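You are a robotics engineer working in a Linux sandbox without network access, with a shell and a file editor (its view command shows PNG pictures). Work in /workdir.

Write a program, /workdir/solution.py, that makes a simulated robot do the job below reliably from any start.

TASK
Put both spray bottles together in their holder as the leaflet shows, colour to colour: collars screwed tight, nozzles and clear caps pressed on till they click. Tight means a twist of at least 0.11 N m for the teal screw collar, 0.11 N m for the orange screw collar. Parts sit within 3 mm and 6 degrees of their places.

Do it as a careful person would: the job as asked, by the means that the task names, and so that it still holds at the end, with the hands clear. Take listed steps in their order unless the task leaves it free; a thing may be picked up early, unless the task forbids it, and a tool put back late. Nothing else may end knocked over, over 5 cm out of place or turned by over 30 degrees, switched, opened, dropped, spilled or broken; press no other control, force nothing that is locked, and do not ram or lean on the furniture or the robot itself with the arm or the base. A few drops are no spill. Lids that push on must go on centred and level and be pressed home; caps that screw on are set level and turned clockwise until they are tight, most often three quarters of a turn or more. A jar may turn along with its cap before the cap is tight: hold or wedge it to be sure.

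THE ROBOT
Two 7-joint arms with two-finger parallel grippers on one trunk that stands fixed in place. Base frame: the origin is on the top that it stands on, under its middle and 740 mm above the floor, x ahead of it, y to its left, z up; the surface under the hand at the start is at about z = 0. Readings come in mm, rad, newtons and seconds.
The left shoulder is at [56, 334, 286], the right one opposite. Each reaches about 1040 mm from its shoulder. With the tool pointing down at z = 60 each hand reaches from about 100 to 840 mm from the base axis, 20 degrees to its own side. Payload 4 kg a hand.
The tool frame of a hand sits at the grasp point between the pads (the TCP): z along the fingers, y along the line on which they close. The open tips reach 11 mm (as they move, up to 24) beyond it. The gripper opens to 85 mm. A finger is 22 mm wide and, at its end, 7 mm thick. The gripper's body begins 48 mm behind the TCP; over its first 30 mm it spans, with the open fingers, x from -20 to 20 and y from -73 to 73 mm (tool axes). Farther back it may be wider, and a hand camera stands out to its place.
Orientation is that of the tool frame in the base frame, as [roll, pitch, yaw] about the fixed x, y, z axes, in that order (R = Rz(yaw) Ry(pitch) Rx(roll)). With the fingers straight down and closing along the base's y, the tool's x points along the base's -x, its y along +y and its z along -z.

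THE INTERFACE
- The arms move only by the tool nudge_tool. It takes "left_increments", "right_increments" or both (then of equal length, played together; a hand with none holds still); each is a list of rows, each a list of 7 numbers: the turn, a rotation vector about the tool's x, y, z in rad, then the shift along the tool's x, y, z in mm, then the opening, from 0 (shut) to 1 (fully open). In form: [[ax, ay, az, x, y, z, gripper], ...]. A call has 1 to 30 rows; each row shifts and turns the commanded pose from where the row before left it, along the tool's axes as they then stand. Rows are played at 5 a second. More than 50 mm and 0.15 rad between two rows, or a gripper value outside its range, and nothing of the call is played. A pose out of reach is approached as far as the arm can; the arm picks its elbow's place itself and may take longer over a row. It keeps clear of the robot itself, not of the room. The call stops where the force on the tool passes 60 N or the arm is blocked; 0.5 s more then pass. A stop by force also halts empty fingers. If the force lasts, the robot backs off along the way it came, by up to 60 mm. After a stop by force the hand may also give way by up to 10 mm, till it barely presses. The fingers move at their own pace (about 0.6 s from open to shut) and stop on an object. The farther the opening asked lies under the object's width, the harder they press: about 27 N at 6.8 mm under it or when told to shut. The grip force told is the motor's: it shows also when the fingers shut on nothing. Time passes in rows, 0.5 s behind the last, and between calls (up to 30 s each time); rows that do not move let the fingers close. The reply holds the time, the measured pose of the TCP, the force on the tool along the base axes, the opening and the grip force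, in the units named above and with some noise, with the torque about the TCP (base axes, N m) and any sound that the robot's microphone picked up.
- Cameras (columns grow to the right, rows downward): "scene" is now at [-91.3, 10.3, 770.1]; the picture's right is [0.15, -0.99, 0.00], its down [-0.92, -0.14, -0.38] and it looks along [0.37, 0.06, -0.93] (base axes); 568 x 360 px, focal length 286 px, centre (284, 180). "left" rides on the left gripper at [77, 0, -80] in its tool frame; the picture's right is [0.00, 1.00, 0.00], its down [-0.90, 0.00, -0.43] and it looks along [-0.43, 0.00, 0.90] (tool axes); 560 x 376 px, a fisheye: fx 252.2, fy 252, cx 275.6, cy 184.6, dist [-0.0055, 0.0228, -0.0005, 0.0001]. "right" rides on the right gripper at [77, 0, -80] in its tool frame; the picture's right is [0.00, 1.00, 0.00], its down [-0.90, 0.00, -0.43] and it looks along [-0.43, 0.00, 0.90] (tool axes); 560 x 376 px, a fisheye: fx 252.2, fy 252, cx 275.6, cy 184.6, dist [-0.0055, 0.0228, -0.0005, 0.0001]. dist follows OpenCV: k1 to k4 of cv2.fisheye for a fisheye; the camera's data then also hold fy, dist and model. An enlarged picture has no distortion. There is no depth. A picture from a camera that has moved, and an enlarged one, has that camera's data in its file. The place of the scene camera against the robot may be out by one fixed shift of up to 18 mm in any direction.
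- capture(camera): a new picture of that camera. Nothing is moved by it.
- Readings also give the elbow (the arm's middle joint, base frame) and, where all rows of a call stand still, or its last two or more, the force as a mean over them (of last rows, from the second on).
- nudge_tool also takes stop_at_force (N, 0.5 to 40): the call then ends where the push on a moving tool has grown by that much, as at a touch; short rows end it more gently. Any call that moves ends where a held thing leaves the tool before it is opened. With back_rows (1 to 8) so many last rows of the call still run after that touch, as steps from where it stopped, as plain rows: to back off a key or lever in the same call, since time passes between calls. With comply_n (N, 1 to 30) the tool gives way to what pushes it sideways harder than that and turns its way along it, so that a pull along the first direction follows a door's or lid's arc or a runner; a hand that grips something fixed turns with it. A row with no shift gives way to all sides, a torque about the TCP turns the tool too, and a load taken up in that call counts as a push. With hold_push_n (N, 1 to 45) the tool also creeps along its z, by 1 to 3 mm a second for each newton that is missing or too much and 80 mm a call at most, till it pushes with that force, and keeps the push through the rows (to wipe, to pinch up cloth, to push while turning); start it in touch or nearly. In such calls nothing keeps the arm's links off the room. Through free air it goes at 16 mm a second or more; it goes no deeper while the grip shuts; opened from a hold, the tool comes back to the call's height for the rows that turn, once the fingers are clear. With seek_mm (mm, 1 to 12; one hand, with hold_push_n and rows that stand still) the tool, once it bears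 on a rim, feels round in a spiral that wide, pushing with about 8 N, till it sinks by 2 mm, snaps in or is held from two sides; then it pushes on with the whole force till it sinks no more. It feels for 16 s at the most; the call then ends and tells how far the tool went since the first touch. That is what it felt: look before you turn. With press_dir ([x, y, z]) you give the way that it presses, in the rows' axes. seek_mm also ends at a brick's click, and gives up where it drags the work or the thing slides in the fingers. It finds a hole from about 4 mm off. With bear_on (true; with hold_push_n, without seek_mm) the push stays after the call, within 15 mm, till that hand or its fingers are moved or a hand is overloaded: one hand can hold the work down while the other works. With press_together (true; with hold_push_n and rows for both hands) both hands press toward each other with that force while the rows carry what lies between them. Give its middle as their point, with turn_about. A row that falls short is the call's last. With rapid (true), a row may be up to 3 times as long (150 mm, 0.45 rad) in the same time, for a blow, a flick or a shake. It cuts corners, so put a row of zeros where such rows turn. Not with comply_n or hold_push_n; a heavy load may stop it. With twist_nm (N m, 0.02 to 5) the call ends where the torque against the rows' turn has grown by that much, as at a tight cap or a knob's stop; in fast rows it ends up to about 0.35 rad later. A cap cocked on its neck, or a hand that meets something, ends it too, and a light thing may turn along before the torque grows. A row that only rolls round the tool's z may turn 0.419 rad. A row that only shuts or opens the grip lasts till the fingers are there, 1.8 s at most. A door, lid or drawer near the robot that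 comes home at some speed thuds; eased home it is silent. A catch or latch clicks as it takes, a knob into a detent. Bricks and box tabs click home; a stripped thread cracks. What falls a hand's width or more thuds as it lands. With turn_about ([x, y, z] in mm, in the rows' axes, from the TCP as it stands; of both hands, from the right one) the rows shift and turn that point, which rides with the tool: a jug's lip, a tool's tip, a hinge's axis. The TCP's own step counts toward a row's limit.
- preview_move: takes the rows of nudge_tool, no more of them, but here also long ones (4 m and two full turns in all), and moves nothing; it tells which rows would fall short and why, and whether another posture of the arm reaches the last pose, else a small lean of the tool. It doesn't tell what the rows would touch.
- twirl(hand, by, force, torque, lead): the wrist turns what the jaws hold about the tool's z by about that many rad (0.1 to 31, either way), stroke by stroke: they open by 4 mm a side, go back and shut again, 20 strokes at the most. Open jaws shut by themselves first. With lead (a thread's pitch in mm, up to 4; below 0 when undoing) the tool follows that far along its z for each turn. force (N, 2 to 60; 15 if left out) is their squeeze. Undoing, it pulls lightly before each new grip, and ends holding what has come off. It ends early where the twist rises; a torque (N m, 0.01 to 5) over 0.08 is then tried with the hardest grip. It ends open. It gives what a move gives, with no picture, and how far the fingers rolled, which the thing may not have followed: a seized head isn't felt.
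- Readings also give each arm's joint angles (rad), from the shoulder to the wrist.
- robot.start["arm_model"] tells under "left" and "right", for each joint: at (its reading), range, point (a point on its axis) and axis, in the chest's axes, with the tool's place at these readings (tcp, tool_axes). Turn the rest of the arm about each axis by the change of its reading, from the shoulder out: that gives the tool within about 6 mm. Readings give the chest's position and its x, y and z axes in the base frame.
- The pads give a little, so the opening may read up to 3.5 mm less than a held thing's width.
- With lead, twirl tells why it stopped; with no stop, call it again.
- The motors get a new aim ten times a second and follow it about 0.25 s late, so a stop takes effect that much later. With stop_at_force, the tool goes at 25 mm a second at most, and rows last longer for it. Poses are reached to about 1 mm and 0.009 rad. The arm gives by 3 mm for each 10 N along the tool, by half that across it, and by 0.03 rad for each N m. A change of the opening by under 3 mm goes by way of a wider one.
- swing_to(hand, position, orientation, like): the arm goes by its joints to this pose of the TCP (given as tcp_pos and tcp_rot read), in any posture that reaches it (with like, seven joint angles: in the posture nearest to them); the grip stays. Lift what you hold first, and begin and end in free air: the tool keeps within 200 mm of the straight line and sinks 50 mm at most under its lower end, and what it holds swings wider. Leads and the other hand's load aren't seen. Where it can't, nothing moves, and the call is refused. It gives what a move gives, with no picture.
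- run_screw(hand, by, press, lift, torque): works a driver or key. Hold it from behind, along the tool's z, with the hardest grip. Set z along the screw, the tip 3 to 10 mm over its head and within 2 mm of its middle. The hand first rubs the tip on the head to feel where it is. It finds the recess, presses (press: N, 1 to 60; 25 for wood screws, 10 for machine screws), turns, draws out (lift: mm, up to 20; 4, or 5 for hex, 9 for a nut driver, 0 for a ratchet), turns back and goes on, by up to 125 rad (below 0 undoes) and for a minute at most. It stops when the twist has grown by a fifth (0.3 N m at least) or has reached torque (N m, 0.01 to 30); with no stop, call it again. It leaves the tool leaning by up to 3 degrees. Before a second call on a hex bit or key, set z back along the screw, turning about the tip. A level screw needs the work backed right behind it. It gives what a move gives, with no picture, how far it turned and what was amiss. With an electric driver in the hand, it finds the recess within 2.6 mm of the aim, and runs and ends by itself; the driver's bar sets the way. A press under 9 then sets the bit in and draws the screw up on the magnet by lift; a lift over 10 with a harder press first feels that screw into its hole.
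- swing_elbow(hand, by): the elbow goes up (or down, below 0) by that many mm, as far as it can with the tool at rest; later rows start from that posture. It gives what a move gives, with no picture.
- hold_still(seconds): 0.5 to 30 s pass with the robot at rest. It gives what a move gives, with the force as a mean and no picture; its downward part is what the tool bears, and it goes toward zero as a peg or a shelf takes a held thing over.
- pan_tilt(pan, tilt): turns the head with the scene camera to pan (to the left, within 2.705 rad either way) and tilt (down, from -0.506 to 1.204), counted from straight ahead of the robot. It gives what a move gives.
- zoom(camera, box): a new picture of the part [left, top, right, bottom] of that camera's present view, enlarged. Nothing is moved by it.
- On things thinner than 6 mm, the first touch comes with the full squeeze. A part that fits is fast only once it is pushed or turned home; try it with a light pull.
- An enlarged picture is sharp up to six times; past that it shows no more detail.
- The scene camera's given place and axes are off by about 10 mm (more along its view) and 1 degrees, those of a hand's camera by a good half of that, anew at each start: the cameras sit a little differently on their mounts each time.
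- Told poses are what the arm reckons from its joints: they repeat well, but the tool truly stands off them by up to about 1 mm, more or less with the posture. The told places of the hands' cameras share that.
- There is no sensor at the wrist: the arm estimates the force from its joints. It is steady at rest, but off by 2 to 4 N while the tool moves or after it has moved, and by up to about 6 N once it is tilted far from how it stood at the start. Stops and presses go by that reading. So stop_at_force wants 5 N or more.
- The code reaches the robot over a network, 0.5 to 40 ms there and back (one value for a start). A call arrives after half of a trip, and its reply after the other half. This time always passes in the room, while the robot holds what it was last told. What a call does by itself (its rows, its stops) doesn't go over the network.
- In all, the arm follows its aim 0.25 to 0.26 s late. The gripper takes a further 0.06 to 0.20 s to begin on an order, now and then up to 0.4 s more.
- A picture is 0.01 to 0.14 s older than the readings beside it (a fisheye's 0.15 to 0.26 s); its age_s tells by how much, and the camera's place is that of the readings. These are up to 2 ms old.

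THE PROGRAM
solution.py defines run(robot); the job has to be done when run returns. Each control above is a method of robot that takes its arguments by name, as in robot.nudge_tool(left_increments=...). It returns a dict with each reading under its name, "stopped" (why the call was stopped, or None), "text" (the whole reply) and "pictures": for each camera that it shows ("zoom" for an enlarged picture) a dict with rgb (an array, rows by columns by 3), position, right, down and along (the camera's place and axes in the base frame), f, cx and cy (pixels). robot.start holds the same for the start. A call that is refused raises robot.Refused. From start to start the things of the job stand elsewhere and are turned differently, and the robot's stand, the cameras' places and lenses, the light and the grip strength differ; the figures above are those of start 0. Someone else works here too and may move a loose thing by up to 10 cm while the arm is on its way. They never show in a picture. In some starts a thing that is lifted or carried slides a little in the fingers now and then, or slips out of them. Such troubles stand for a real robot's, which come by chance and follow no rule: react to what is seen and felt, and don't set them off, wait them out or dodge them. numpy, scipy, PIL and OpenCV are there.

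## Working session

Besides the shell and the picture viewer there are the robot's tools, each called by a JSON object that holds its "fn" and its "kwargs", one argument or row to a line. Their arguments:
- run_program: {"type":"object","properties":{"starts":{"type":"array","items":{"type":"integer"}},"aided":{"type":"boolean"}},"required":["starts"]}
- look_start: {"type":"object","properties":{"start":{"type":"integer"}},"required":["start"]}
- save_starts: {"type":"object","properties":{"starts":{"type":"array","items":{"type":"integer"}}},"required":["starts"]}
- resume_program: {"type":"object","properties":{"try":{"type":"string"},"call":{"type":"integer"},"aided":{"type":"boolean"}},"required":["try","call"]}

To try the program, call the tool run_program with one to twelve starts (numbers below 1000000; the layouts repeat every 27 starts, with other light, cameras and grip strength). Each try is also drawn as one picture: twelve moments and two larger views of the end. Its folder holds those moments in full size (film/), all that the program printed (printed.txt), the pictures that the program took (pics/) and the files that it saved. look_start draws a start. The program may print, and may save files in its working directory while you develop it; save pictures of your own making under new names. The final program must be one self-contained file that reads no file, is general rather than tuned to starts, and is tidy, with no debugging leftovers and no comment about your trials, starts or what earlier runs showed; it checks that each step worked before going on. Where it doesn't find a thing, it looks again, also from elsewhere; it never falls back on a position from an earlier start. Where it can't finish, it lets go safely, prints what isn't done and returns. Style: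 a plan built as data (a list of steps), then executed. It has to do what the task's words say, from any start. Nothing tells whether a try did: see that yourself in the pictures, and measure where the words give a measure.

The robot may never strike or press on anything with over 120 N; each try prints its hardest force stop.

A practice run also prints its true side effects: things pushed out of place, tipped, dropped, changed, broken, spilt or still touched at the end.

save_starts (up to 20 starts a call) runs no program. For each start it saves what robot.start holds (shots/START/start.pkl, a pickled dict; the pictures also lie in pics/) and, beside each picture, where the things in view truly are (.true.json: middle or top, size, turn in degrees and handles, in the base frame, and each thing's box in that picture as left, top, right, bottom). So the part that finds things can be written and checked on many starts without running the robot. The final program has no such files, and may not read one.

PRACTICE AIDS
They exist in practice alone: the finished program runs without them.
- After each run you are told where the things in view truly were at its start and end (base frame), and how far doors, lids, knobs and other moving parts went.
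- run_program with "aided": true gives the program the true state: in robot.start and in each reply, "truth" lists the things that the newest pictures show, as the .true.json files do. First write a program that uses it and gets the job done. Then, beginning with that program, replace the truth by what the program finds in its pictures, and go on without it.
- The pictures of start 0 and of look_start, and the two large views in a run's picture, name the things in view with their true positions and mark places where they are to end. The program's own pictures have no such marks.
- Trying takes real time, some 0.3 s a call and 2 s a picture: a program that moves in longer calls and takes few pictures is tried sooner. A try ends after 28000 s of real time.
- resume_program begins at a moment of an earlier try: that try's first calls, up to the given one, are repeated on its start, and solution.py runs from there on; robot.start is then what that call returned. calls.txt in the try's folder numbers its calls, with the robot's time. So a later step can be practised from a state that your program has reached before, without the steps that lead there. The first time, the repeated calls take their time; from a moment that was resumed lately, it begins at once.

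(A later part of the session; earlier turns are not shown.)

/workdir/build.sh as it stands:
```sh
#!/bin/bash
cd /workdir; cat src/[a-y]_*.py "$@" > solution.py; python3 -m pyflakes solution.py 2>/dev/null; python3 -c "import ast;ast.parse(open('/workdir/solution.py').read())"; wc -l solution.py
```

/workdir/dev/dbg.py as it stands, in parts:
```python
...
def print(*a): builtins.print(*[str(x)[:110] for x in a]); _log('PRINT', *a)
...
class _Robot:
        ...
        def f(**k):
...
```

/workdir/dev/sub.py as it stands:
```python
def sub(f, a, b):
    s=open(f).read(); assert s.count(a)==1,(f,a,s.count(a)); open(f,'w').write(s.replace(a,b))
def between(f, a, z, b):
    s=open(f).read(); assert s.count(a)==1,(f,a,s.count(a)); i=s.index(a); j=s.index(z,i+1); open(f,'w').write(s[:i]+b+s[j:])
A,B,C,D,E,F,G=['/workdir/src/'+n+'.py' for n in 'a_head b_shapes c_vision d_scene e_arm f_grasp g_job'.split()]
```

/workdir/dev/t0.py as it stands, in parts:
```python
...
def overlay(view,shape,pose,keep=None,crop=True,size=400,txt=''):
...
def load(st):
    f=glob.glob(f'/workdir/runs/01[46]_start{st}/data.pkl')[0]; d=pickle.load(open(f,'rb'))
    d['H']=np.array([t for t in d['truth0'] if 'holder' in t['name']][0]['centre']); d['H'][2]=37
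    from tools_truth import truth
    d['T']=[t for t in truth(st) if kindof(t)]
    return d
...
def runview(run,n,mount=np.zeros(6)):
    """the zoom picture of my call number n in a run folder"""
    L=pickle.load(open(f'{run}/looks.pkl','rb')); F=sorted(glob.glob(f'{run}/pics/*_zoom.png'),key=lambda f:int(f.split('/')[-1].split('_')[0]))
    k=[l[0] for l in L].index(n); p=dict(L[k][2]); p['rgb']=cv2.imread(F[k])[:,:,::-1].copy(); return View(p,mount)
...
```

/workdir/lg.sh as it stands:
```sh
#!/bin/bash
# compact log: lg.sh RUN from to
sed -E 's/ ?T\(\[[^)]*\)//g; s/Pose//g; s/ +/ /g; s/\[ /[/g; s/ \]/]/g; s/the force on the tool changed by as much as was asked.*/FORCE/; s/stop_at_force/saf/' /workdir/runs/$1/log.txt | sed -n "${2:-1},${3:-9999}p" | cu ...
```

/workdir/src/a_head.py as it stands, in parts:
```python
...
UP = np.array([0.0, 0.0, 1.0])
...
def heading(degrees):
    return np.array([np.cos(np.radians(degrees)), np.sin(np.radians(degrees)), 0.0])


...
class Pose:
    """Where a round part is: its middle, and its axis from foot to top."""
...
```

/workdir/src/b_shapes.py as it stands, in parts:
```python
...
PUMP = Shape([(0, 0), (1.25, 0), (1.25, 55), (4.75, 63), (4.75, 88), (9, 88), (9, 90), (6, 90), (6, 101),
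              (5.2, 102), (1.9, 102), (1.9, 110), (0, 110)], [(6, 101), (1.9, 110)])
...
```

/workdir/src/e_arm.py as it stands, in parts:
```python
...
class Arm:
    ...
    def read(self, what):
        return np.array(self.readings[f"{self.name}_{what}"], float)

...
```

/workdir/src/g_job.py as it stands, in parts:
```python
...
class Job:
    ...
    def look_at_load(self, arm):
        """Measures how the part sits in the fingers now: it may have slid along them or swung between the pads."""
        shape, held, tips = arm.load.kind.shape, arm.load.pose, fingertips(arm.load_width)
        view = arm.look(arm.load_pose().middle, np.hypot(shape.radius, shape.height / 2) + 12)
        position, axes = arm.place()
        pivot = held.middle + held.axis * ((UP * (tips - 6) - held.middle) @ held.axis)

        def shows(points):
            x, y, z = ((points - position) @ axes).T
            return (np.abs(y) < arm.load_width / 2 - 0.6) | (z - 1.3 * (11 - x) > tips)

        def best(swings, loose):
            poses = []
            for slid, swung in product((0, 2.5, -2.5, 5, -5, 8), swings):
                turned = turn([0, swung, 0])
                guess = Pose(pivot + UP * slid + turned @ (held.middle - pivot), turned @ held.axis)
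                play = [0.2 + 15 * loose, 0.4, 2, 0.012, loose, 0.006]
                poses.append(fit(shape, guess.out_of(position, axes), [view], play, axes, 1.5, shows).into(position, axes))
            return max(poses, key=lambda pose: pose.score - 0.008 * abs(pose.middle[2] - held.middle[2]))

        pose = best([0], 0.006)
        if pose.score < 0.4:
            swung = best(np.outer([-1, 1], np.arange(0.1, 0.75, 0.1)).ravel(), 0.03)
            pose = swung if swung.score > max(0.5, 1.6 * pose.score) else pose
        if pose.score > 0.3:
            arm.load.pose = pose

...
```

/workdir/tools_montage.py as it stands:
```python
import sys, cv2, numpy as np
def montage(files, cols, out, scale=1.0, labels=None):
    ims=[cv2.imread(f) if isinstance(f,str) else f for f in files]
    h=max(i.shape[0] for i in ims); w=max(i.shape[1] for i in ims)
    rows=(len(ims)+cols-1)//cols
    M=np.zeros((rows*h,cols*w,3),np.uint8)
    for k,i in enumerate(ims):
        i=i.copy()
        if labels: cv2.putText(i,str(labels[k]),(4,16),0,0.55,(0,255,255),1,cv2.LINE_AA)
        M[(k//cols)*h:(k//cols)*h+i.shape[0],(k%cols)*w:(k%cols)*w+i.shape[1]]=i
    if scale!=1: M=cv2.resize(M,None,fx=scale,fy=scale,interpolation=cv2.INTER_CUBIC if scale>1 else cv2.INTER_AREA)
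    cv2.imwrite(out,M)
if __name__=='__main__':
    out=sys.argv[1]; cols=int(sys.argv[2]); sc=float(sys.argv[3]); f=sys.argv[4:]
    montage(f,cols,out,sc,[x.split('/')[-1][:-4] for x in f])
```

```bash
cd /workdir; ./lg.sh 034_start38 9 70 210 | grep -v NEWPOS | cut -c1-200; ./build.sh dev/dbg.py
```

```text
 443.8 #291 === STEP put a pump into the orange bottle real 2
 449.0 #301 survey [nozzle ([164.48 -98.87 7.43] t89.6 h-146 s0.00) m0.21 nozzle ([75.69 52.94 7.43] t89.5 h-103 s0.00) m0.24 nozzle ([174.13 -201.24 7.59] t89.9 h144 s0.00) m0.26 nozzle ([414.59 84.9
 489.3 #308 inspect pump ([211.5 236.44 11.84] t80.5 h37 s0.74) m0.62 -> pump ([210.15 235.06 11.02] t80.0 h37 s0.69) m1.00
 489.3 #308 choose_grasp Grasp(left [194.19 220.82 27.9] x[0.85 0.32 -0.42] z[-0.4 -0.15 -0.91] o14 c394)
 495.9 #312 lastlook ([209.22 234.75 11.02] t80.0 h37 s0.68) shift [-0.93 -0.31 0.]
 499.7 #315 left [193.1 220.2 28.9] F [-0.3, -1.6, 1.0] w 14.0 g 0.2 {'saf': 8} 
 500.8 #316 left [193.2 220.2 28.9] F [0.7, -0.8, 1.6] w 3.2 g 29.0 
 503.6 #319 look_at_load ([25.78 0. 7.73] t125.4 h-0 s0.68) -> ([25.76 0.22 2.69] t125.5 h0 s0.42) world ([214.11 228.69 196.09] t79.5 h20 s0.42)
 503.6 #319 choose_grasp Grasp(left [300.29 313.49 40.26] x[0.9 -0.06 -0.42] z[-0.42 0.03 -0.91] o26 c71)
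 503.6 #319 choose_resting_place [[262.27 316.36 36.38] [-0.59 0.04 -0.81] pump ([281.47 314.83 18.] t90.0 h-4 s0.00) m2.00]
 510.8 #323 left [262.5 316.4 37.] F [0.4, -0.5, 3.4] w 3.2 g 29.4 {'saf': 6} 
 511.9 #324 left [262.5 316.4 36.9] F [1.3, -0.9, 3.1] w 14.8 g 0.1 
 528.3 #333 inspect pump ([281.47 314.83 18.] t90.0 h-4 s0.00) m2.00 -> pump ([282.2 313.18 14.39] t85.8 h-5 s0.67) m1.00
 528.3 #333 choose_grasp Grasp(left [303.53 311.46 36.81] x[0.94 -0.08 -0.34] z[-0.34 0.03 -0.94] o26 c61)
 534.2 #337 lastlook ([282.7 313.16 14.39] t85.8 h-5 s0.50) shift [0.5 -0.01 0.]
 537.7 #340 left [304.4 311.3 36.6] F [3.6, -0.1, 2.2] w 26.5 g 0.0 {'saf': 8} 
 538.8 #341 left [304.1 311.3 36.5] F [-0.2, -0.8, 3.5] w 9.2 g 33.8 
 541.4 #344 look_at_load ([-12.68 0. 28.09] t114.1 h0 s0.50) -> ([-12.68 0. 28.09] t114.1 h0 s0.50) world ([282.79 313.13 186.39] t85.8 h-5 s0.50)
 557.2 #351 left [353. 409.8 121.5] F [-0.3, -2.2, 3.5] w 9.2 g 34.0 {'saf': 6} 
 558.1 #352 left [353. 409.8 121.5] F [-0.1, -1.6, 3.7] w 29.2 g 0.0 
 579.4 #364 inspect pump ([367.38 393.86 68.] t0.0 h0 s0.00) m2.00 -> pump ([363.87 393.99 67.75] t0.3 h63 s0.68) m1.00
 579.4 #364 choose_grasp Grasp(left [364. 394.26 128.75] x[0.97 0.26 -0.] z[-0. -0. -1.] o29 c6)
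 584.2 #368 lastlook ([364.03 394.11 67.75] t0.3 h63 s0.69) shift [0.17 0.12 -0.]
 587.8 #371 left [363.8 394.4 128.3] F [0.4, 0.9, 3.5] w 29.2 g 0.1 {'saf': 8} 
 588.9 #372 left [363.8 394.4 128.5] F [0.7, 0.3, 1.9] w 12.1 g 27.8 
 599.5 #380 look_at_stack left orange Top64.0 ([288.89 99.61 63.68] t0.2 h-81 s0.78)
 599.5 #381 look_at_load ([0.45 0. 60.75] t179.9 h-180 s0.69) -> ([0.41 0.15 61.08] t179.8 h106 s0.32) world ([289.43 99.46 234.72] t0.2 h-104 s0.32)
 608.2 #384 left [288.1 99.6 140.6] F [0.6, -0.4, 4.0] w 12.1 g 26.2 {'saf': 7} 
 608.2 #384 lower_in None
 609.3 #385 left [288. 99.7 139.5] F [-0.5, -0.7, 2.9] w 24.5 g 0.0 
 616.8 #393 look_at_stack left orange Top124.0 ([288.93 98.94 123.75] t0.0 h-151 s0.76)
 616.8 #393 === STEP centre the pump on the orange bottle real 298
 624.1 #399 look_at_stack left orange Top124.0 ([288.82 99.05 123.49] t0.2 h11 s0.74)
 627.2 #402 left [288.4 99.2 128.5] F [-0.2, 1.0, 0.8] w 18.0 g 19.0 
 628.4 #403 left [288.3 99.2 128.4] F [-0.6, 0.4, 0.8] w 34.0 g 0.0 
 632.7 #406 left [288.7 99. 128.7] F [0.1, 0.1, 3.8] w 18.4 g 20.3 
 633.6 #407 left [288.7 99. 128.6] F [0.3, 0.7, 3.7] w 34.4 g 0.1 
 633.6 #407 === STEP clear the hands real 325
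 639.7 #409 PRINT Both spray bottles are put together.
 639.7 #409 END real 333
1651 solution.py
```

```bash
cd /workdir && cat > tmp/q.py <<'EOF'
exec(open('dev/t0.py').read())
run='runs/034_start38'; st=pickle.load(open('runs/032_start38/state_290.pkl','rb'))
L=pickle.load(open(f'{run}/looks.pkl','rb')); F=sorted(glob.glob(f'{run}/pics/*_zoom.png'),key=lambda f:int(f.split('/')[-1].split('_')[0])); print(len(L),len(F))
ims=[]
def P(m,t,h): return Pose(np.array(m),UP*np.cos(np.radians(t))+heading(h)*np.sin(np.radians(t)))
for n,pose in ((381,P([289.43,99.46,234.72],0.2,-104)),(344,P([282.79,313.13,186.39],85.8,-5)),(319,P([214.11,228.69,196.09],79.5,20))):
    v=runview(run,n,st[2][0]); ims.append(overlay(v,PUMP,pose,size=520,txt=str(n)))
cv2.imwrite('tmp/m.png',np.hstack(ims))
EOF
python3 tmp/q.py
```

```text
27 27
```

View /workdir/tmp/m.png

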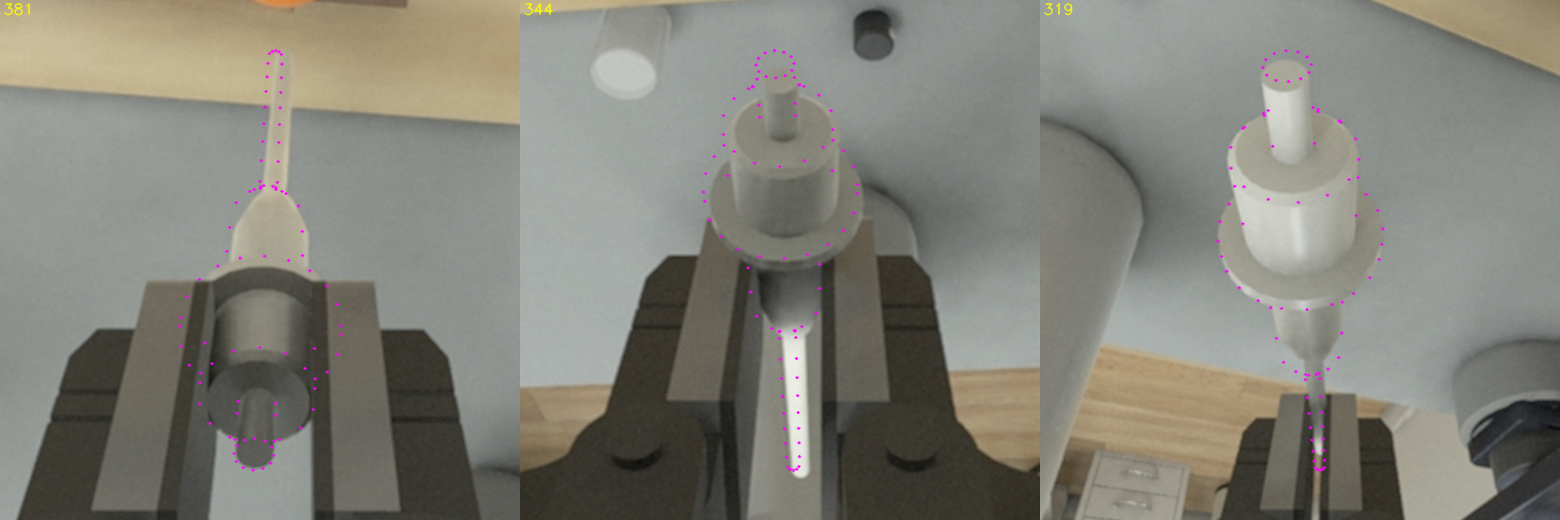

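```bash
cd /workdir && python3 - <<'EOF'
exec(open('dev/sub.py').read())
sub(G,"if pose.score < 0.4:\n            swung","if pose.score < 0.36:\n            swung")
sub(G,"max(0.5, 1.6 * pose.score)","max(0.52, 2 * pose.score)")
EOF
./build.sh dev/dbg.py
```

```text
1651 solution.py
```

{"fn": "run_program", "kwargs": {
  "starts": [64,71,55,56,58,33,34,35,36,39,42,43],
  "aided": true
}}

```text
start 64: the program ran to its end; ended at 1414 s after 945 calls; force stops 0; side effects: ms hood1 is still touched; picture: runs/035_start64/film.png
truly, at the start (base frame, mm): teal spray bottle middle [349.0, -7.0, 58.0], turned 122.0 degrees; pump with dip tube middle [315.0, -155.0, 68.0], turned -90.0 degrees; orange spray bottle middle [302.0, 399.0, 58.0], turned 31.0 degrees; pump with dip tube middle [315.0, 345.0, 68.0], turned -90.0 degrees; teal screw collar middle [126.0, -19.0, 11.0], turned -70.0 degrees; black spray nozzle middle [337.0, 172.0, 16.0], turned -68.0 degrees; clear dust cap middle [379.0, -109.0, 24.0], turned 14.0 degrees; orange screw collar middle [406.0, 34.0, 20.0], turned 148.0 degrees; black spray nozzle middle [268.0, 478.0, 7.0], turned 153.0 degrees; clear dust cap middle [133.0, 281.0, 13.0], turned -91.0 degrees; orange sock middle [529.0, 562.0, 4.0], its own corners (two of the hem, then the upper outer ends) [[388.0, 599.0, 5.0], [521.0, 496.0, 5.0], [681.0, 569.0, 6.0], [654.0, 619.0, 7.0]], the middle of its top edge [501.0, 567.0, 1.0], 100% lying open; spray project board middle [315.0, 95.0, 51.0], turned -90.0 degrees; spray bottle leaflet middle [599.0, 110.0, 133.0], turned -90.0 degrees; bottle holder middle [240.0, 95.0, 23.0], turned -90.0 degrees; orange sock middle [529.0, 650.0, 4.0], its own corners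 (two of the hem, then the upper outer ends) [[388.0, 687.0, 5.0], [521.0, 584.0, 5.0], [681.0, 657.0, 6.0], [654.0, 707.0, 7.0]], the middle of its top edge [501.0, 655.0, 1.0], 100% lying open; teal tea towel middle [257.0, 607.0, 9.0], its own corners [[155.0, 729.0, 1.0], [166.0, 485.0, 1.0], [346.0, 482.0, 2.0], [357.0, 727.0, 1.0]], 53% lying open
truly, at the end (base frame, mm): teal spray bottle middle [239.0, 140.0, 64.0], turned -165.0 degrees; pump with dip tube middle [241.0, 50.0, 80.0], turned -8.0 degrees; orange spray bottle middle [241.0, 50.0, 64.0], turned -29.0 degrees; pump with dip tube middle [240.0, 140.0, 80.0], turned -87.0 degrees; teal screw collar middle [239.0, 140.0, 112.0], turned 100.0 degrees; black spray nozzle middle [240.0, 140.0, 135.0], turned -34.0 degrees; clear dust cap middle [379.0, -109.0, 24.0], turned 14.0 degrees; orange screw collar middle [241.0, 50.0, 112.0], turned -36.0 degrees; black spray nozzle middle [268.0, 478.0, 7.0], turned 153.0 degrees; clear dust cap middle [370.0, 106.0, 598.0], turned 9.0 degrees
press a nozzle onto the orange bottle: there is no room to grip the nozzle
press a nozzle onto the orange bottle: the fingers missed the nozzle
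press a nozzle onto the orange bottle: the nozzle is no longer where it was
press a nozzle onto the orange bottle: the fingers missed the nozzle
press a nozzle onto the orange bottle: the fingers missed the nozzle
press a nozzle onto the orange bottle: the nozzle is no longer where it was
press a nozzle onto the orange bottle: the fingers missed the nozzle
press a nozzle onto the orange bottle: the fingers missed the nozzle
press a cap onto the teal bottle: the left arm has no way there
press a cap onto the teal bottle: the left arm has no way there
press a cap onto the teal bottle: the left arm has no way there
press a cap onto the teal bottle: the left arm has no way there
press a cap onto the teal bottle: the left arm has no way there
press a cap onto the teal bottle: the left arm has no way there
press a cap onto the teal bottle: the left arm has no way there
press a cap onto the teal bottle: the left arm has no way there
clear the hands: the left arm has no way there
clear the hands: the left arm has no way there
clear the hands: the left arm has no way there
clear the hands: the left arm has no way there
clear the hands: the left arm has no way there
clear the hands: the left arm has no way there
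clear the hands: the left arm has no way there
clear the hands: the left arm has no way there
Not done: press a nozzle onto the orange bottle; press a cap onto the teal bottle; press a cap onto the orange

start 71: the program ran to its end; ended at 1058 s after 672 calls; force stops 0; side effects: none; picture: runs/035_start71/film.png
truly, at the start (base frame, mm): teal spray bottle middle [285.0, 13.0, 58.0], turned 131.0 degrees; pump with dip tube middle [365.0, -105.0, 68.0], turned -90.0 degrees; orange spray bottle middle [183.0, 207.0, 49.0], turned -141.0 degrees; pump with dip tube middle [365.0, 395.0, 68.0], turned -90.0 degrees; teal screw collar middle [308.0, 268.0, 20.0], turned -130.0 degrees; black spray nozzle middle [197.0, -53.0, 7.0], turned -151.0 degrees; clear dust cap middle [329.0, -240.0, 12.0], turned 171.0 degrees; orange screw collar middle [427.0, 47.0, 20.0], turned 153.0 degrees; black spray nozzle middle [378.0, 248.0, 16.0], turned 95.0 degrees; clear dust cap middle [260.0, 483.0, 24.0], turned -143.0 degrees; spray bottle leaflet middle [658.0, 198.0, 133.0], turned -91.0 degrees; spray project board middle [365.0, 145.0, 51.0], turned -90.0 degrees; bottle holder middle [290.0, 145.0, 23.0], turned -90.0 degrees; orange sock middle [579.0, 612.0, 4.0], its own corners (two of the hem, then the upper outer ends) [[438.0, 649.0, 5.0], [571.0, 546.0, 5.0], [731.0, 619.0, 6.0], [704.0, 669.0, 7.0]], the middle of its top edge [551.0, 617.0, 1.0], 100% lying open; teal tea towel middle [307.0, 657.0, 9.0], its own corners [[205.0, 779.0, 1.0], [216.0, 535.0, 1.0], [396.0, 532.0, 2.0], [407.0, 777.0, 1.0]], 53% lying open
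truly, at the end (base frame, mm): teal spray bottle middle [289.0, 190.0, 64.0], turned -173.0 degrees; pump with dip tube middle [290.0, 99.0, 80.0], turned -14.0 degrees; orange spray bottle middle [291.0, 99.0, 64.0], turned -92.0 degrees; pump with dip tube middle [289.0, 190.0, 80.0], turned -88.0 degrees; teal screw collar middle [289.0, 190.0, 112.0], turned -55.0 degrees; black spray nozzle middle [290.0, 99.0, 135.0], turned -147.0 degrees; clear dust cap middle [289.0, 190.0, 133.0], turned -128.0 degrees; orange screw collar middle [291.0, 99.0, 112.0], turned -23.0 degrees; black spray nozzle middle [289.0, 190.0, 135.0], turned 112.0 degrees; clear dust cap middle [291.0, 99.0, 133.0], turned -168.0 degrees; teal tea towel middle [307.0, 657.0, 9.0], its own corners [[205.0, 779.0, 1.0], [216.0, 535.0, 1.0], [396.0, 532.0, 2.0], [407.0, 777.0, 1.0]], 53% lying open
press a nozzle onto the teal bottle: the nozzle is no longer where it was
Both spray bottles are put together.

start 55: the program ran to its end; ended at 995 s after 644 calls; force stops 0; side effects: none; picture: runs/035_start55/film.png
truly, at the start (base frame, mm): teal spray bottle middle [449.0, -336.0, 58.0], turned -27.0 degrees; pump with dip tube middle [365.0, -305.0, 68.0], turned -90.0 degrees; orange spray bottle middle [335.0, -184.0, 58.0], turned 92.0 degrees; pump with dip tube middle [365.0, 195.0, 68.0], turned -90.0 degrees; teal screw collar middle [403.0, 4.0, 20.0], turned 177.0 degrees; black spray nozzle middle [301.0, -227.0, 16.0], turned 59.0 degrees; clear dust cap middle [227.0, -56.0, 24.0], turned -25.0 degrees; orange screw collar middle [397.0, -80.0, 20.0], turned -46.0 degrees; black spray nozzle middle [226.0, 253.0, 16.0], turned 50.0 degrees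; clear dust cap middle [380.0, 291.0, 24.0], turned -134.0 degrees; spray bottle leaflet middle [656.0, 5.0, 133.0], turned -85.0 degrees; spray project board middle [365.0, -55.0, 51.0], turned -90.0 degrees; bottle holder middle [290.0, -55.0, 23.0], turned -90.0 degrees; orange sock middle [579.0, 412.0, 4.0], its own corners (two of the hem, then the upper outer ends) [[438.0, 449.0, 5.0], [571.0, 347.0, 5.0], [731.0, 419.0, 6.0], [704.0, 470.0, 7.0]], the middle of its top edge [550.0, 417.0, 1.0], 100% lying open
truly, at the end (base frame, mm): teal spray bottle middle [291.0, -11.0, 64.0], turned 76.0 degrees; pump with dip tube middle [290.0, -100.0, 80.0], turned -4.0 degrees; orange spray bottle middle [291.0, -100.0, 64.0], turned 148.0 degrees; pump with dip tube middle [291.0, -11.0, 80.0], turned -67.0 degrees; teal screw collar middle [291.0, -11.0, 112.0], turned 14.0 degrees; black spray nozzle middle [290.0, -100.0, 135.0], turned 37.0 degrees; clear dust cap middle [291.0, -11.0, 133.0], turned 80.0 degrees; orange screw collar middle [291.0, -100.0, 112.0], turned 115.0 degrees; black spray nozzle middle [291.0, -11.0, 135.0], turned 69.0 degrees; clear dust cap middle [291.0, -100.0, 133.0], turned -146.0 degrees; teal tea towel middle [307.0, 457.0, 9.0], its own corners [[204.0, 579.0, 1.0], [216.0, 335.0, 1.0], [396.0, 332.0, 2.0], [406.0, 577.0, 1.0]], 53% lying open
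press a nozzle onto the orange bottle: the nozzle is no longer where it was
Both spray bottles are put together.

start 56: the program ran to its end; ended at 1004 s after 654 calls; force stops 0; side effects: none; picture: runs/035_start56/film.png
truly, at the start (base frame, mm): teal spray bottle middle [419.0, -86.0, 58.0], turned -172.0 degrees; pump with dip tube middle [365.0, -155.0, 68.0], turned -90.0 degrees; orange spray bottle middle [420.0, 426.0, 58.0], turned 83.0 degrees; pump with dip tube middle [365.0, 345.0, 68.0], turned -90.0 degrees; teal screw collar middle [160.0, 330.0, 11.0], turned 179.0 degrees; black spray nozzle middle [425.0, -138.0, 16.0], turned -121.0 degrees; clear dust cap middle [444.0, -186.0, 24.0], turned -8.0 degrees; orange screw collar middle [270.0, -116.0, 20.0], turned 150.0 degrees; black spray nozzle middle [134.0, 241.0, 7.0], turned -26.0 degrees; clear dust cap middle [224.0, 122.0, 24.0], turned -10.0 degrees; teal tea towel middle [307.0, 607.0, 9.0], its own corners [[205.0, 729.0, 1.0], [216.0, 485.0, 1.0], [396.0, 482.0, 2.0], [407.0, 727.0, 1.0]], 53% lying open; orange sock middle [579.0, 562.0, 4.0], its own corners (two of the hem, then the upper outer ends) [[438.0, 599.0, 5.0], [571.0, 496.0, 5.0], [731.0, 569.0, 6.0], [704.0, 619.0, 7.0]], the middle of its top edge [551.0, 567.0, 1.0], 100% lying open; bottle holder middle [290.0, 95.0, 23.0], turned -90.0 degrees; spray project board middle [365.0, 95.0, 51.0], turned -90.0 degrees; orange sock middle [579.0, 650.0, 4.0], its own corners (two of the hem, then the upper outer ends) [[438.0, 687.0, 5.0], [571.0, 584.0, 5.0], [731.0, 657.0, 6.0], [704.0, 707.0, 7.0]], the middle of its top edge [551.0, 655.0, 1.0], 100% lying open; spray bottle leaflet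 middle [657.0, 171.0, 133.0], turned -94.0 degrees
truly, at the end (base frame, mm): teal spray bottle middle [290.0, 141.0, 64.0], turned -91.0 degrees; orange spray bottle middle [291.0, 50.0, 64.0], turned 58.0 degrees; pump with dip tube middle [291.0, 141.0, 80.0], turned -84.0 degrees; teal screw collar middle [290.0, 141.0, 112.0], turned -106.0 degrees; clear dust cap middle [290.0, 141.0, 133.0], turned 92.0 degrees; orange screw collar middle [291.0, 50.0, 112.0], turned -23.0 degrees; black spray nozzle middle [291.0, 50.0, 135.0], turned -27.0 degrees; clear dust cap middle [291.0, 50.0, 133.0], turned -174.0 degrees; teal tea towel middle [307.0, 607.0, 9.0], its own corners [[205.0, 729.0, 1.0], [216.0, 485.0, 1.0], [396.0, 482.0, 2.0], [407.0, 727.0, 1.0]], 53% lying open
set the teal collar on the teal bottle: the teal collar is no longer where it was
Both spray bottles are put together.

start 58: the program ran to its end; ended at 960 s after 621 calls; force stops 0; side effects: none; picture: runs/035_start58/film.png
truly, at the start (base frame, mm): teal spray bottle middle [393.0, -150.0, 58.0], turned 152.0 degrees; pump with dip tube middle [315.0, -305.0, 68.0], turned -90.0 degrees; orange spray bottle middle [354.0, 55.0, 58.0], turned 60.0 degrees; pump with dip tube middle [315.0, 195.0, 68.0], turned -90.0 degrees; teal screw collar middle [295.0, 115.0, 20.0], turned -109.0 degrees; black spray nozzle middle [183.0, -198.0, 16.0], turned 122.0 degrees; clear dust cap middle [296.0, -456.0, 15.0], turned 109.0 degrees; orange screw collar middle [379.0, -11.0, 20.0], turned 159.0 degrees; black spray nozzle middle [375.0, 126.0, 16.0], turned -53.0 degrees; clear dust cap middle [325.0, -9.0, 24.0], turned 33.0 degrees; spray bottle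 leaflet middle [603.0, -13.0, 133.0], turned -87.0 degrees; spray project board middle [315.0, -55.0, 51.0], turned -90.0 degrees; bottle holder middle [240.0, -55.0, 23.0], turned -90.0 degrees; orange sock middle [529.0, 412.0, 4.0], its own corners (two of the hem, then the upper outer ends) [[388.0, 449.0, 5.0], [521.0, 347.0, 5.0], [681.0, 419.0, 6.0], [654.0, 470.0, 7.0]], the middle of its top edge [500.0, 417.0, 1.0], 100% lying open
truly, at the end (base frame, mm): teal spray bottle middle [241.0, -9.0, 64.0], turned -128.0 degrees; orange spray bottle middle [240.0, -98.0, 64.0], turned 101.0 degrees; pump with dip tube middle [241.0, -10.0, 80.0], turned -73.0 degrees; teal screw collar middle [241.0, -9.0, 112.0], turned 55.0 degrees; black spray nozzle middle [240.0, -98.0, 135.0], turned -146.0 degrees; clear dust cap middle [241.0, -9.0, 133.0], turned -111.0 degrees; orange screw collar middle [240.0, -98.0, 112.0], turned -44.0 degrees; black spray nozzle middle [241.0, -9.0, 135.0], turned -33.0 degrees; clear dust cap middle [240.0, -98.0, 133.0], turned 90.0 degrees; teal tea towel middle [257.0, 457.0, 9.0], its own corners [[154.0, 579.0, 1.0], [166.0, 335.0, 1.0], [346.0, 332.0, 2.0], [356.0, 577.0, 1.0]], 53% lying open
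Both spray bottles are put together.

start 33: the program ran to its end; ended at 291 s after 290 calls; force stops 0; side effects: ms bottle orange is still touched; picture: runs/035_start33/film.png
truly, at the start (base frame, mm): teal spray bottle middle [342.0, -270.0, 58.0], turned -177.0 degrees; pump with dip tube middle [315.0, -205.0, 68.0], turned -90.0 degrees; orange spray bottle middle [383.0, 350.0, 58.0], turned 161.0 degrees; pump with dip tube middle [315.0, 295.0, 68.0], turned -90.0 degrees; teal screw collar middle [413.0, -63.0, 20.0], turned -88.0 degrees; black spray nozzle middle [336.0, 44.0, 16.0], turned -178.0 degrees; clear dust cap middle [188.0, -284.0, 24.0], turned 161.0 degrees; orange screw collar middle [368.0, -124.0, 20.0], turned 146.0 degrees; black spray nozzle middle [413.0, 223.0, 16.0], turned -9.0 degrees; clear dust cap middle [190.0, 200.0, 24.0], turned -126.0 degrees; spray bottle leaflet middle [585.0, 54.0, 133.0], turned -89.0 degrees; spray project board middle [315.0, 45.0, 51.0], turned -90.0 degrees; bottle holder middle [240.0, 45.0, 23.0], turned -90.0 degrees
truly, at the end (base frame, mm): teal spray bottle middle [240.0, 90.0, 64.0], turned -75.0 degrees; pump with dip tube middle [315.0, -205.0, 68.0], turned -90.0 degrees; orange spray bottle middle [351.0, -3.0, 198.0], turned 3.0 degrees; pump with dip tube middle [315.0, 295.0, 68.0], turned -90.0 degrees; teal screw collar middle [427.0, -67.0, 20.0], turned -93.0 degrees; black spray nozzle middle [338.0, 47.0, 16.0], turned -172.0 degrees; clear dust cap middle [188.0, -284.0, 24.0], turned 161.0 degrees; orange screw collar middle [368.0, -124.0, 20.0], turned 146.0 degrees; black spray nozzle middle [413.0, 223.0, 16.0], turned -9.0 degrees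; clear dust cap middle [190.0, 200.0, 24.0], turned -126.0 degrees; spray project board middle [315.0, 45.0, 51.0], turned -90.0 degrees; bottle holder middle [240.0, 45.0, 23.0], turned -90.0 degrees; spray bottle leaflet middle [585.0, 54.0, 133.0], turned -89.0 degrees; teal tea towel middle [256.0, 557.0, 9.0], its own corners [[154.0, 679.0, 1.0], [166.0, 435.0, 1.0], [346.0, 432.0, 2.0], [356.0, 677.0, 1.0]], 53% lying open
stand the orange bottle in the orange ring: the orange bottle has left the fingers
stand the orange bottle in the orange ring: the right arm has no way there
stand the orange bottle in the orange ring: the right arm has no way there
stand the orange bottle in the orange ring: the right arm has no way there
stand the orange bottle in the orange ring: the right arm has no way there
stand the orange bottle in the orange ring: the right arm has no way there
stand the orange bottle in the orange ring: the right arm has no way there
stand the orange bottle in the orange ring: the right arm has no way there
put a pump into the teal bottle: the right arm has no way there
put a pump into the teal bottle: the right arm has no way there
put a pump into the teal bottle: the right arm has no way there
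put a pump into the teal bottle: the right arm has no way there
put a pump into the teal bottle: the right arm has no way there
put a pump into the teal bottle: something is in the way of the orange bottle
put a pump into the teal bottle: the right arm has no way there
put a pump into the teal bottle: the right arm has no way there
clear the hands: there is no room to set the orange bottle down
clear the hands: there is no room to set the orange bottle down
clear the hands: there is no room to set the orange bottle down
clear the hands: there is no room to set the orange bottle down
clear the hands: there is no room to set the orange bottle down
clear the hands: there is no room to set the orange bottle down
clear the hands: there is no room to set the orange bottle down
clear the hands: there is no room to set the orange bottle down
Not done: stand the orange bottle in the orange ring; put a pump into the teal bottle; centre the pump on the

start 34: the program ran to its end; ended at 1008 s after 667 calls; force stops 0; side effects: none; picture: runs/035_start34/film.png
truly, at the start (base frame, mm): teal spray bottle middle [447.0, -10.0, 58.0], turned 166.0 degrees; pump with dip tube middle [365.0, -255.0, 68.0], turned -90.0 degrees; orange spray bottle middle [408.0, 71.0, 58.0], turned 173.0 degrees; pump with dip tube middle [365.0, 245.0, 68.0], turned -90.0 degrees; teal screw collar middle [444.0, -119.0, 20.0], turned -135.0 degrees; black spray nozzle middle [286.0, -376.0, 7.0], turned -4.0 degrees; clear dust cap middle [316.0, -132.0, 24.0], turned 44.0 degrees; orange screw collar middle [424.0, -446.0, 11.0], turned 135.0 degrees; black spray nozzle middle [415.0, 273.0, 16.0], turned -99.0 degrees; clear dust cap middle [400.0, 339.0,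 24.0], turned 134.0 degrees; spray project board middle [365.0, -5.0, 51.0], turned -90.0 degrees; bottle holder middle [290.0, -5.0, 23.0], turned -90.0 degrees; spray bottle leaflet middle [667.0, 33.0, 133.0], turned -91.0 degrees
truly, at the end (base frame, mm): teal spray bottle middle [291.0, 40.0, 64.0], turned -132.0 degrees; pump with dip tube middle [291.0, -49.0, 80.0], turned -5.0 degrees; orange spray bottle middle [291.0, -49.0, 64.0], turned -131.0 degrees; pump with dip tube middle [291.0, 40.0, 80.0], turned -78.0 degrees; teal screw collar middle [291.0, 40.0, 112.0], turned 82.0 degrees; black spray nozzle middle [291.0, -49.0, 135.0], turned 135.0 degrees; clear dust cap middle [291.0, 40.0, 133.0], turned 77.0 degrees; orange screw collar middle [291.0, -49.0, 112.0], turned 29.0 degrees; black spray nozzle middle [291.0, 40.0, 135.0], turned -84.0 degrees; clear dust cap middle [291.0, -49.0, 133.0], turned 125.0 degrees; teal tea towel middle [307.0, 507.0, 9.0], its own corners [[205.0, 629.0, 1.0], [216.0, 385.0, 1.0], [396.0, 382.0, 2.0], [407.0, 627.0, 1.0]], 53% lying open
press a nozzle onto the orange bottle: the right arm fell short (stopped in row 10 (right hand): the arm was b
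press a nozzle onto the orange bottle: the nozzle is no longer where it was
Both spray bottles are put together.

start 35: the program ran to its end; ended at 965 s after 639 calls; force stops 0; side effects: none; picture: runs/035_start35/film.png
truly, at the start (base frame, mm): teal spray bottle middle [234.0, -233.0, 58.0], turned -125.0 degrees; pump with dip tube middle [365.0, -255.0, 68.0], turned -90.0 degrees; orange spray bottle middle [220.0, 352.0, 58.0], turned -178.0 degrees; pump with dip tube middle [365.0, 245.0, 68.0], turned -90.0 degrees; teal screw collar middle [394.0, -60.0, 20.0], turned 145.0 degrees; black spray nozzle middle [198.0, 24.0, 7.0], turned 3.0 degrees; clear dust cap middle [195.0, -56.0, 15.0], turned 64.0 degrees; orange screw collar middle [393.0, -169.0, 20.0], turned -55.0 degrees; black spray nozzle middle [440.0, 107.0, 16.0], turned 10.0 degrees; clear dust cap middle [415.0, -11.0, 24.0], turned -170.0 degrees; spray project board middle [365.0, -5.0, 51.0], turned -90.0 degrees; spray bottle leaflet middle [661.0, -17.0, 133.0], turned -88.0 degrees; bottle holder middle [290.0, -5.0, 23.0], turned -90.0 degrees
truly, at the end (base frame, mm): teal spray bottle middle [291.0, 40.0, 64.0], turned -55.0 degrees; pump with dip tube middle [291.0, -50.0, 80.0], turned -6.0 degrees; orange spray bottle middle [291.0, -50.0, 64.0], turned -73.0 degrees; pump with dip tube middle [292.0, 41.0, 80.0], turned -77.0 degrees; teal screw collar middle [291.0, 40.0, 114.0], turned -164.0 degrees; black spray nozzle middle [291.0, -50.0, 135.0], turned -77.0 degrees; clear dust cap middle [291.0, 40.0, 135.0], turned 113.0 degrees; orange screw collar middle [291.0, -50.0, 112.0], turned 156.0 degrees; black spray nozzle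 middle [292.0, 41.0, 135.0], turned 74.0 degrees; clear dust cap middle [291.0, -50.0, 133.0], turned -115.0 degrees; teal tea towel middle [307.0, 507.0, 9.0], its own corners [[205.0, 629.0, 1.0], [216.0, 385.0, 1.0], [396.0, 382.0, 2.0], [407.0, 627.0, 1.0]], 53% lying open
Both spray bottles are put together.

start 36: the program ran to its end; ended at 1166 s after 752 calls; force stops 0; side effects: none; picture: runs/035_start36/film.png
truly, at the start (base frame, mm): teal spray bottle middle [337.0, -140.0, 58.0], turned -61.0 degrees; pump with dip tube middle [365.0, -205.0, 68.0], turned -90.0 degrees; orange spray bottle middle [273.0, -81.0, 58.0], turned 105.0 degrees; pump with dip tube middle [365.0, 295.0, 68.0], turned -90.0 degrees; teal screw collar middle [442.0, 76.0, 20.0], turned -27.0 degrees; black spray nozzle middle [229.0, -309.0, 16.0], turned 161.0 degrees; clear dust cap middle [408.0, -71.0, 24.0], turned -10.0 degrees; orange screw collar middle [357.0, -303.0, 20.0], turned -173.0 degrees; black spray nozzle middle [259.0, 184.0, 16.0], turned -84.0 degrees; clear dust cap middle [423.0, 194.0, 24.0], turned -75.0 degrees; spray bottle leaflet middle [656.0, 140.0, 133.0], turned -89.0 degrees; spray project board middle [365.0, 45.0, 51.0], turned -90.0 degrees; bottle holder middle [290.0, 45.0, 23.0], turned -90.0 degrees
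truly, at the end (base frame, mm): teal spray bottle middle [291.0, 89.0, 64.0], turned 22.0 degrees; pump with dip tube middle [290.0, 0.0, 80.0], turned 93.0 degrees; orange spray bottle middle [290.0, -1.0, 64.0], turned 166.0 degrees; pump with dip tube middle [291.0, 89.0, 80.0], turned -86.0 degrees; teal screw collar middle [291.0, 89.0, 113.0], turned -156.0 degrees; black spray nozzle middle [289.0, 0.0, 135.0], turned -92.0 degrees; clear dust cap middle [291.0, 89.0, 133.0], turned 70.0 degrees; orange screw collar middle [290.0, -1.0, 112.0], turned 102.0 degrees; black spray nozzle middle [291.0, 89.0, 135.0], turned -50.0 degrees; clear dust cap middle [290.0, -1.0, 133.0], turned -65.0 degrees; teal tea towel middle [306.0, 557.0, 9.0], its own corners [[204.0, 679.0, 1.0], [216.0, 435.0, 1.0], [396.0, 432.0, 2.0], [406.0, 677.0, 1.0]], 53% lying open
put a pump into the orange bottle: the pump has left the fingers
set the orange collar on the orange bottle: the orange collar is no longer where it was
Both spray bottles are put together.

start 39: the program ran to its end; ended at 934 s after 622 calls; force stops 0; side effects: none; picture: runs/035_start39/film.png
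truly, at the start (base frame, mm): teal spray bottle middle [218.0, -212.0, 58.0], turned -74.0 degrees; pump with dip tube middle [365.0, -255.0, 68.0], turned -90.0 degrees; orange spray bottle middle [421.0, -30.0, 58.0], turned -127.0 degrees; pump with dip tube middle [365.0, 245.0, 68.0], turned -90.0 degrees; teal screw collar middle [407.0, 198.0, 20.0], turned -172.0 degrees; black spray nozzle middle [427.0, 65.0, 16.0], turned -173.0 degrees; clear dust cap middle [371.0, -173.0, 24.0], turned -67.0 degrees; orange screw collar middle [459.0, -177.0, 20.0], turned 115.0 degrees; black spray nozzle middle [225.0, 150.0, 16.0], turned 45.0 degrees; clear dust cap middle [222.0, 14.0, 24.0], turned -18.0 degrees; spray bottle leaflet middle [637.0, 41.0, 133.0], turned -91.0 degrees; spray project board middle [365.0, -5.0, 51.0], turned -90.0 degrees; bottle holder middle [290.0, -5.0, 23.0], turned -90.0 degrees; orange sock middle [579.0, 462.0, 4.0], its own corners (two of the hem, then the upper outer ends) [[438.0, 499.0, 5.0], [571.0, 397.0, 5.0], [731.0, 469.0, 6.0], [704.0, 520.0, 7.0]], the middle of its top edge [550.0, 467.0, 1.0], 100% lying open; teal tea towel middle [306.0, 507.0, 9.0], its own corners [[204.0, 629.0, 1.0], [216.0, 385.0, 1.0], [396.0, 382.0, 2.0], [406.0, 627.0, 1.0]], 53% lying open
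truly, at the end (base frame, mm): teal spray bottle middle [290.0, 41.0, 64.0], turned -4.0 degrees; pump with dip tube middle [290.0, -49.0, 80.0], turned -5.0 degrees; orange spray bottle middle [291.0, -50.0, 64.0], turned -66.0 degrees; pump with dip tube middle [290.0, 42.0, 80.0], turned -77.0 degrees; teal screw collar middle [290.0, 41.0, 113.0], turned -18.0 degrees; black spray nozzle middle [290.0, -49.0, 135.0], turned -118.0 degrees; clear dust cap middle [291.0, -50.0, 133.0], turned 2.0 degrees; orange screw collar middle [291.0, -50.0, 112.0], turned -35.0 degrees; black spray nozzle middle [290.0, 42.0, 135.0], turned 108.0 degrees; clear dust cap middle [290.0, 41.0, 133.0], turned 105.0 degrees; teal tea towel middle [306.0, 507.0, 9.0], its own corners [[204.0, 629.0, 1.0], [216.0, 385.0, 1.0], [396.0, 382.0, 2.0], [406.0, 627.0, 1.0]], 53% lying open
Both spray bottles are put together.

start 42: the program ran to its end; ended at 1141 s after 710 calls; force stops 0; side effects: none; picture: runs/035_start42/film.png
truly, at the start (base frame, mm): teal spray bottle middle [175.0, -11.0, 58.0], turned 1.0 degrees; pump with dip tube middle [315.0, -255.0, 68.0], turned -90.0 degrees; orange spray bottle middle [349.0, 170.0, 58.0], turned -131.0 degrees; pump with dip tube middle [315.0, 245.0, 68.0], turned -90.0 degrees; teal screw collar middle [307.0, -69.0, 20.0], turned -125.0 degrees; black spray nozzle middle [276.0, -337.0, 16.0], turned -53.0 degrees; clear dust cap middle [206.0, -360.0, 24.0], turned 124.0 degrees; orange screw collar middle [311.0, -197.0, 20.0], turned 37.0 degrees; black spray nozzle middle [130.0, -48.0, 7.0], turned 114.0 degrees; clear dust cap middle [346.0, 317.0, 24.0], turned 82.0 degrees; spray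 bottle leaflet middle [588.0, -47.0, 133.0], turned -90.0 degrees; spray project board middle [315.0, -5.0, 51.0], turned -90.0 degrees; bottle holder middle [240.0, -5.0, 23.0], turned -90.0 degrees
truly, at the end (base frame, mm): teal spray bottle middle [241.0, 41.0, 64.0], turned 38.0 degrees; pump with dip tube middle [241.0, 42.0, 80.0], turned 8.0 degrees; orange spray bottle middle [241.0, -50.0, 64.0], turned -116.0 degrees; pump with dip tube middle [242.0, -50.0, 80.0], turned -16.0 degrees; teal screw collar middle [241.0, 41.0, 112.0], turned -10.0 degrees; black spray nozzle middle [241.0, 42.0, 135.0], turned 48.0 degrees; clear dust cap middle [241.0, 41.0, 133.0], turned -114.0 degrees; orange screw collar middle [241.0, -50.0, 113.0], turned -89.0 degrees; clear dust cap middle [241.0, -50.0, 133.0], turned 69.0 degrees; teal tea towel middle [256.0, 507.0, 9.0], its own corners [[154.0, 629.0, 1.0], [166.0, 385.0, 1.0], [346.0, 382.0, 2.0], [356.0, 627.0, 1.0]], 53% lying open
put a pump into the teal bottle: the pump has left the fingers
Both spray bottles are put together.

start 43: the program ran to its end; ended at 1093 s after 710 calls; force stops 0; side effects: none; picture: runs/035_start43/film.png
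truly, at the start (base frame, mm): teal spray bottle middle [228.0, -31.0, 58.0], turned -71.0 degrees; pump with dip tube middle [365.0, -105.0, 68.0], turned -90.0 degrees; orange spray bottle middle [436.0, 427.0, 58.0], turned 30.0 degrees; pump with dip tube middle [365.0, 395.0, 68.0], turned -90.0 degrees; teal screw collar middle [330.0, 502.0, 20.0], turned 161.0 degrees; black spray nozzle middle [408.0, 125.0, 16.0], turned -176.0 degrees; clear dust cap middle [446.0, 23.0, 24.0], turned 8.0 degrees; orange screw collar middle [421.0, -35.0, 20.0], turned 25.0 degrees; black spray nozzle middle [181.0, 182.0, 7.0], turned 12.0 degrees; clear dust cap middle [370.0, 231.0, 24.0], turned 88.0 degrees; orange sock middle [579.0, 612.0, 4.0], its own corners (two of the hem, then the upper outer ends) [[438.0, 649.0, 5.0], [571.0, 546.0, 5.0], [731.0, 619.0, 6.0], [704.0, 669.0, 7.0]], the middle of its top edge [551.0, 617.0, 1.0], 100% lying open; teal tea towel middle [307.0, 657.0, 9.0], its own corners [[205.0, 779.0, 1.0], [216.0, 535.0, 1.0], [396.0, 532.0, 2.0], [407.0, 777.0, 1.0]], 53% lying open; bottle holder middle [290.0, 145.0, 23.0], turned -90.0 degrees; spray project board middle [365.0, 145.0, 51.0], turned -90.0 degrees; orange sock middle [579.0, 700.0, 4.0], its own corners (two of the hem, then the upper outer ends) [[438.0, 737.0, 5.0], [571.0, 634.0, 5.0], [731.0, 707.0, 6.0], [704.0, 757.0, 7.0]], the middle of its top edge [551.0, 705.0, 1.0], 100% lying open; spray bottle leaflet middle [659.0, 128.0, 133.0], turned -89.0 degrees
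truly, at the end (base frame, mm): teal spray bottle middle [290.0, 190.0, 64.0], turned -17.0 degrees; orange spray bottle middle [291.0, 99.0, 64.0], turned 19.0 degrees; pump with dip tube middle [290.0, 190.0, 80.0], turned -88.0 degrees; teal screw collar middle [290.0, 190.0, 113.0], turned -120.0 degrees; black spray nozzle middle [290.0, 190.0, 135.0], turned -128.0 degrees; clear dust cap middle [290.0, 190.0, 133.0], turned 73.0 degrees; orange screw collar middle [291.0, 99.0, 113.0], turned -110.0 degrees; black spray nozzle middle [290.0, 99.0, 135.0], turned 125.0 degrees; clear dust cap middle [291.0, 99.0, 133.0], turned 105.0 degrees; teal tea towel middle [307.0, 657.0, 9.0], its own corners [[205.0, 779.0, 1.0], [216.0, 535.0, 1.0], [396.0, 532.0, 2.0], [407.0, 777.0, 1.0]], 53% lying open
screw the teal collar tight: the teal collar is not down on its bottle
Both spray bottles are put together.
```

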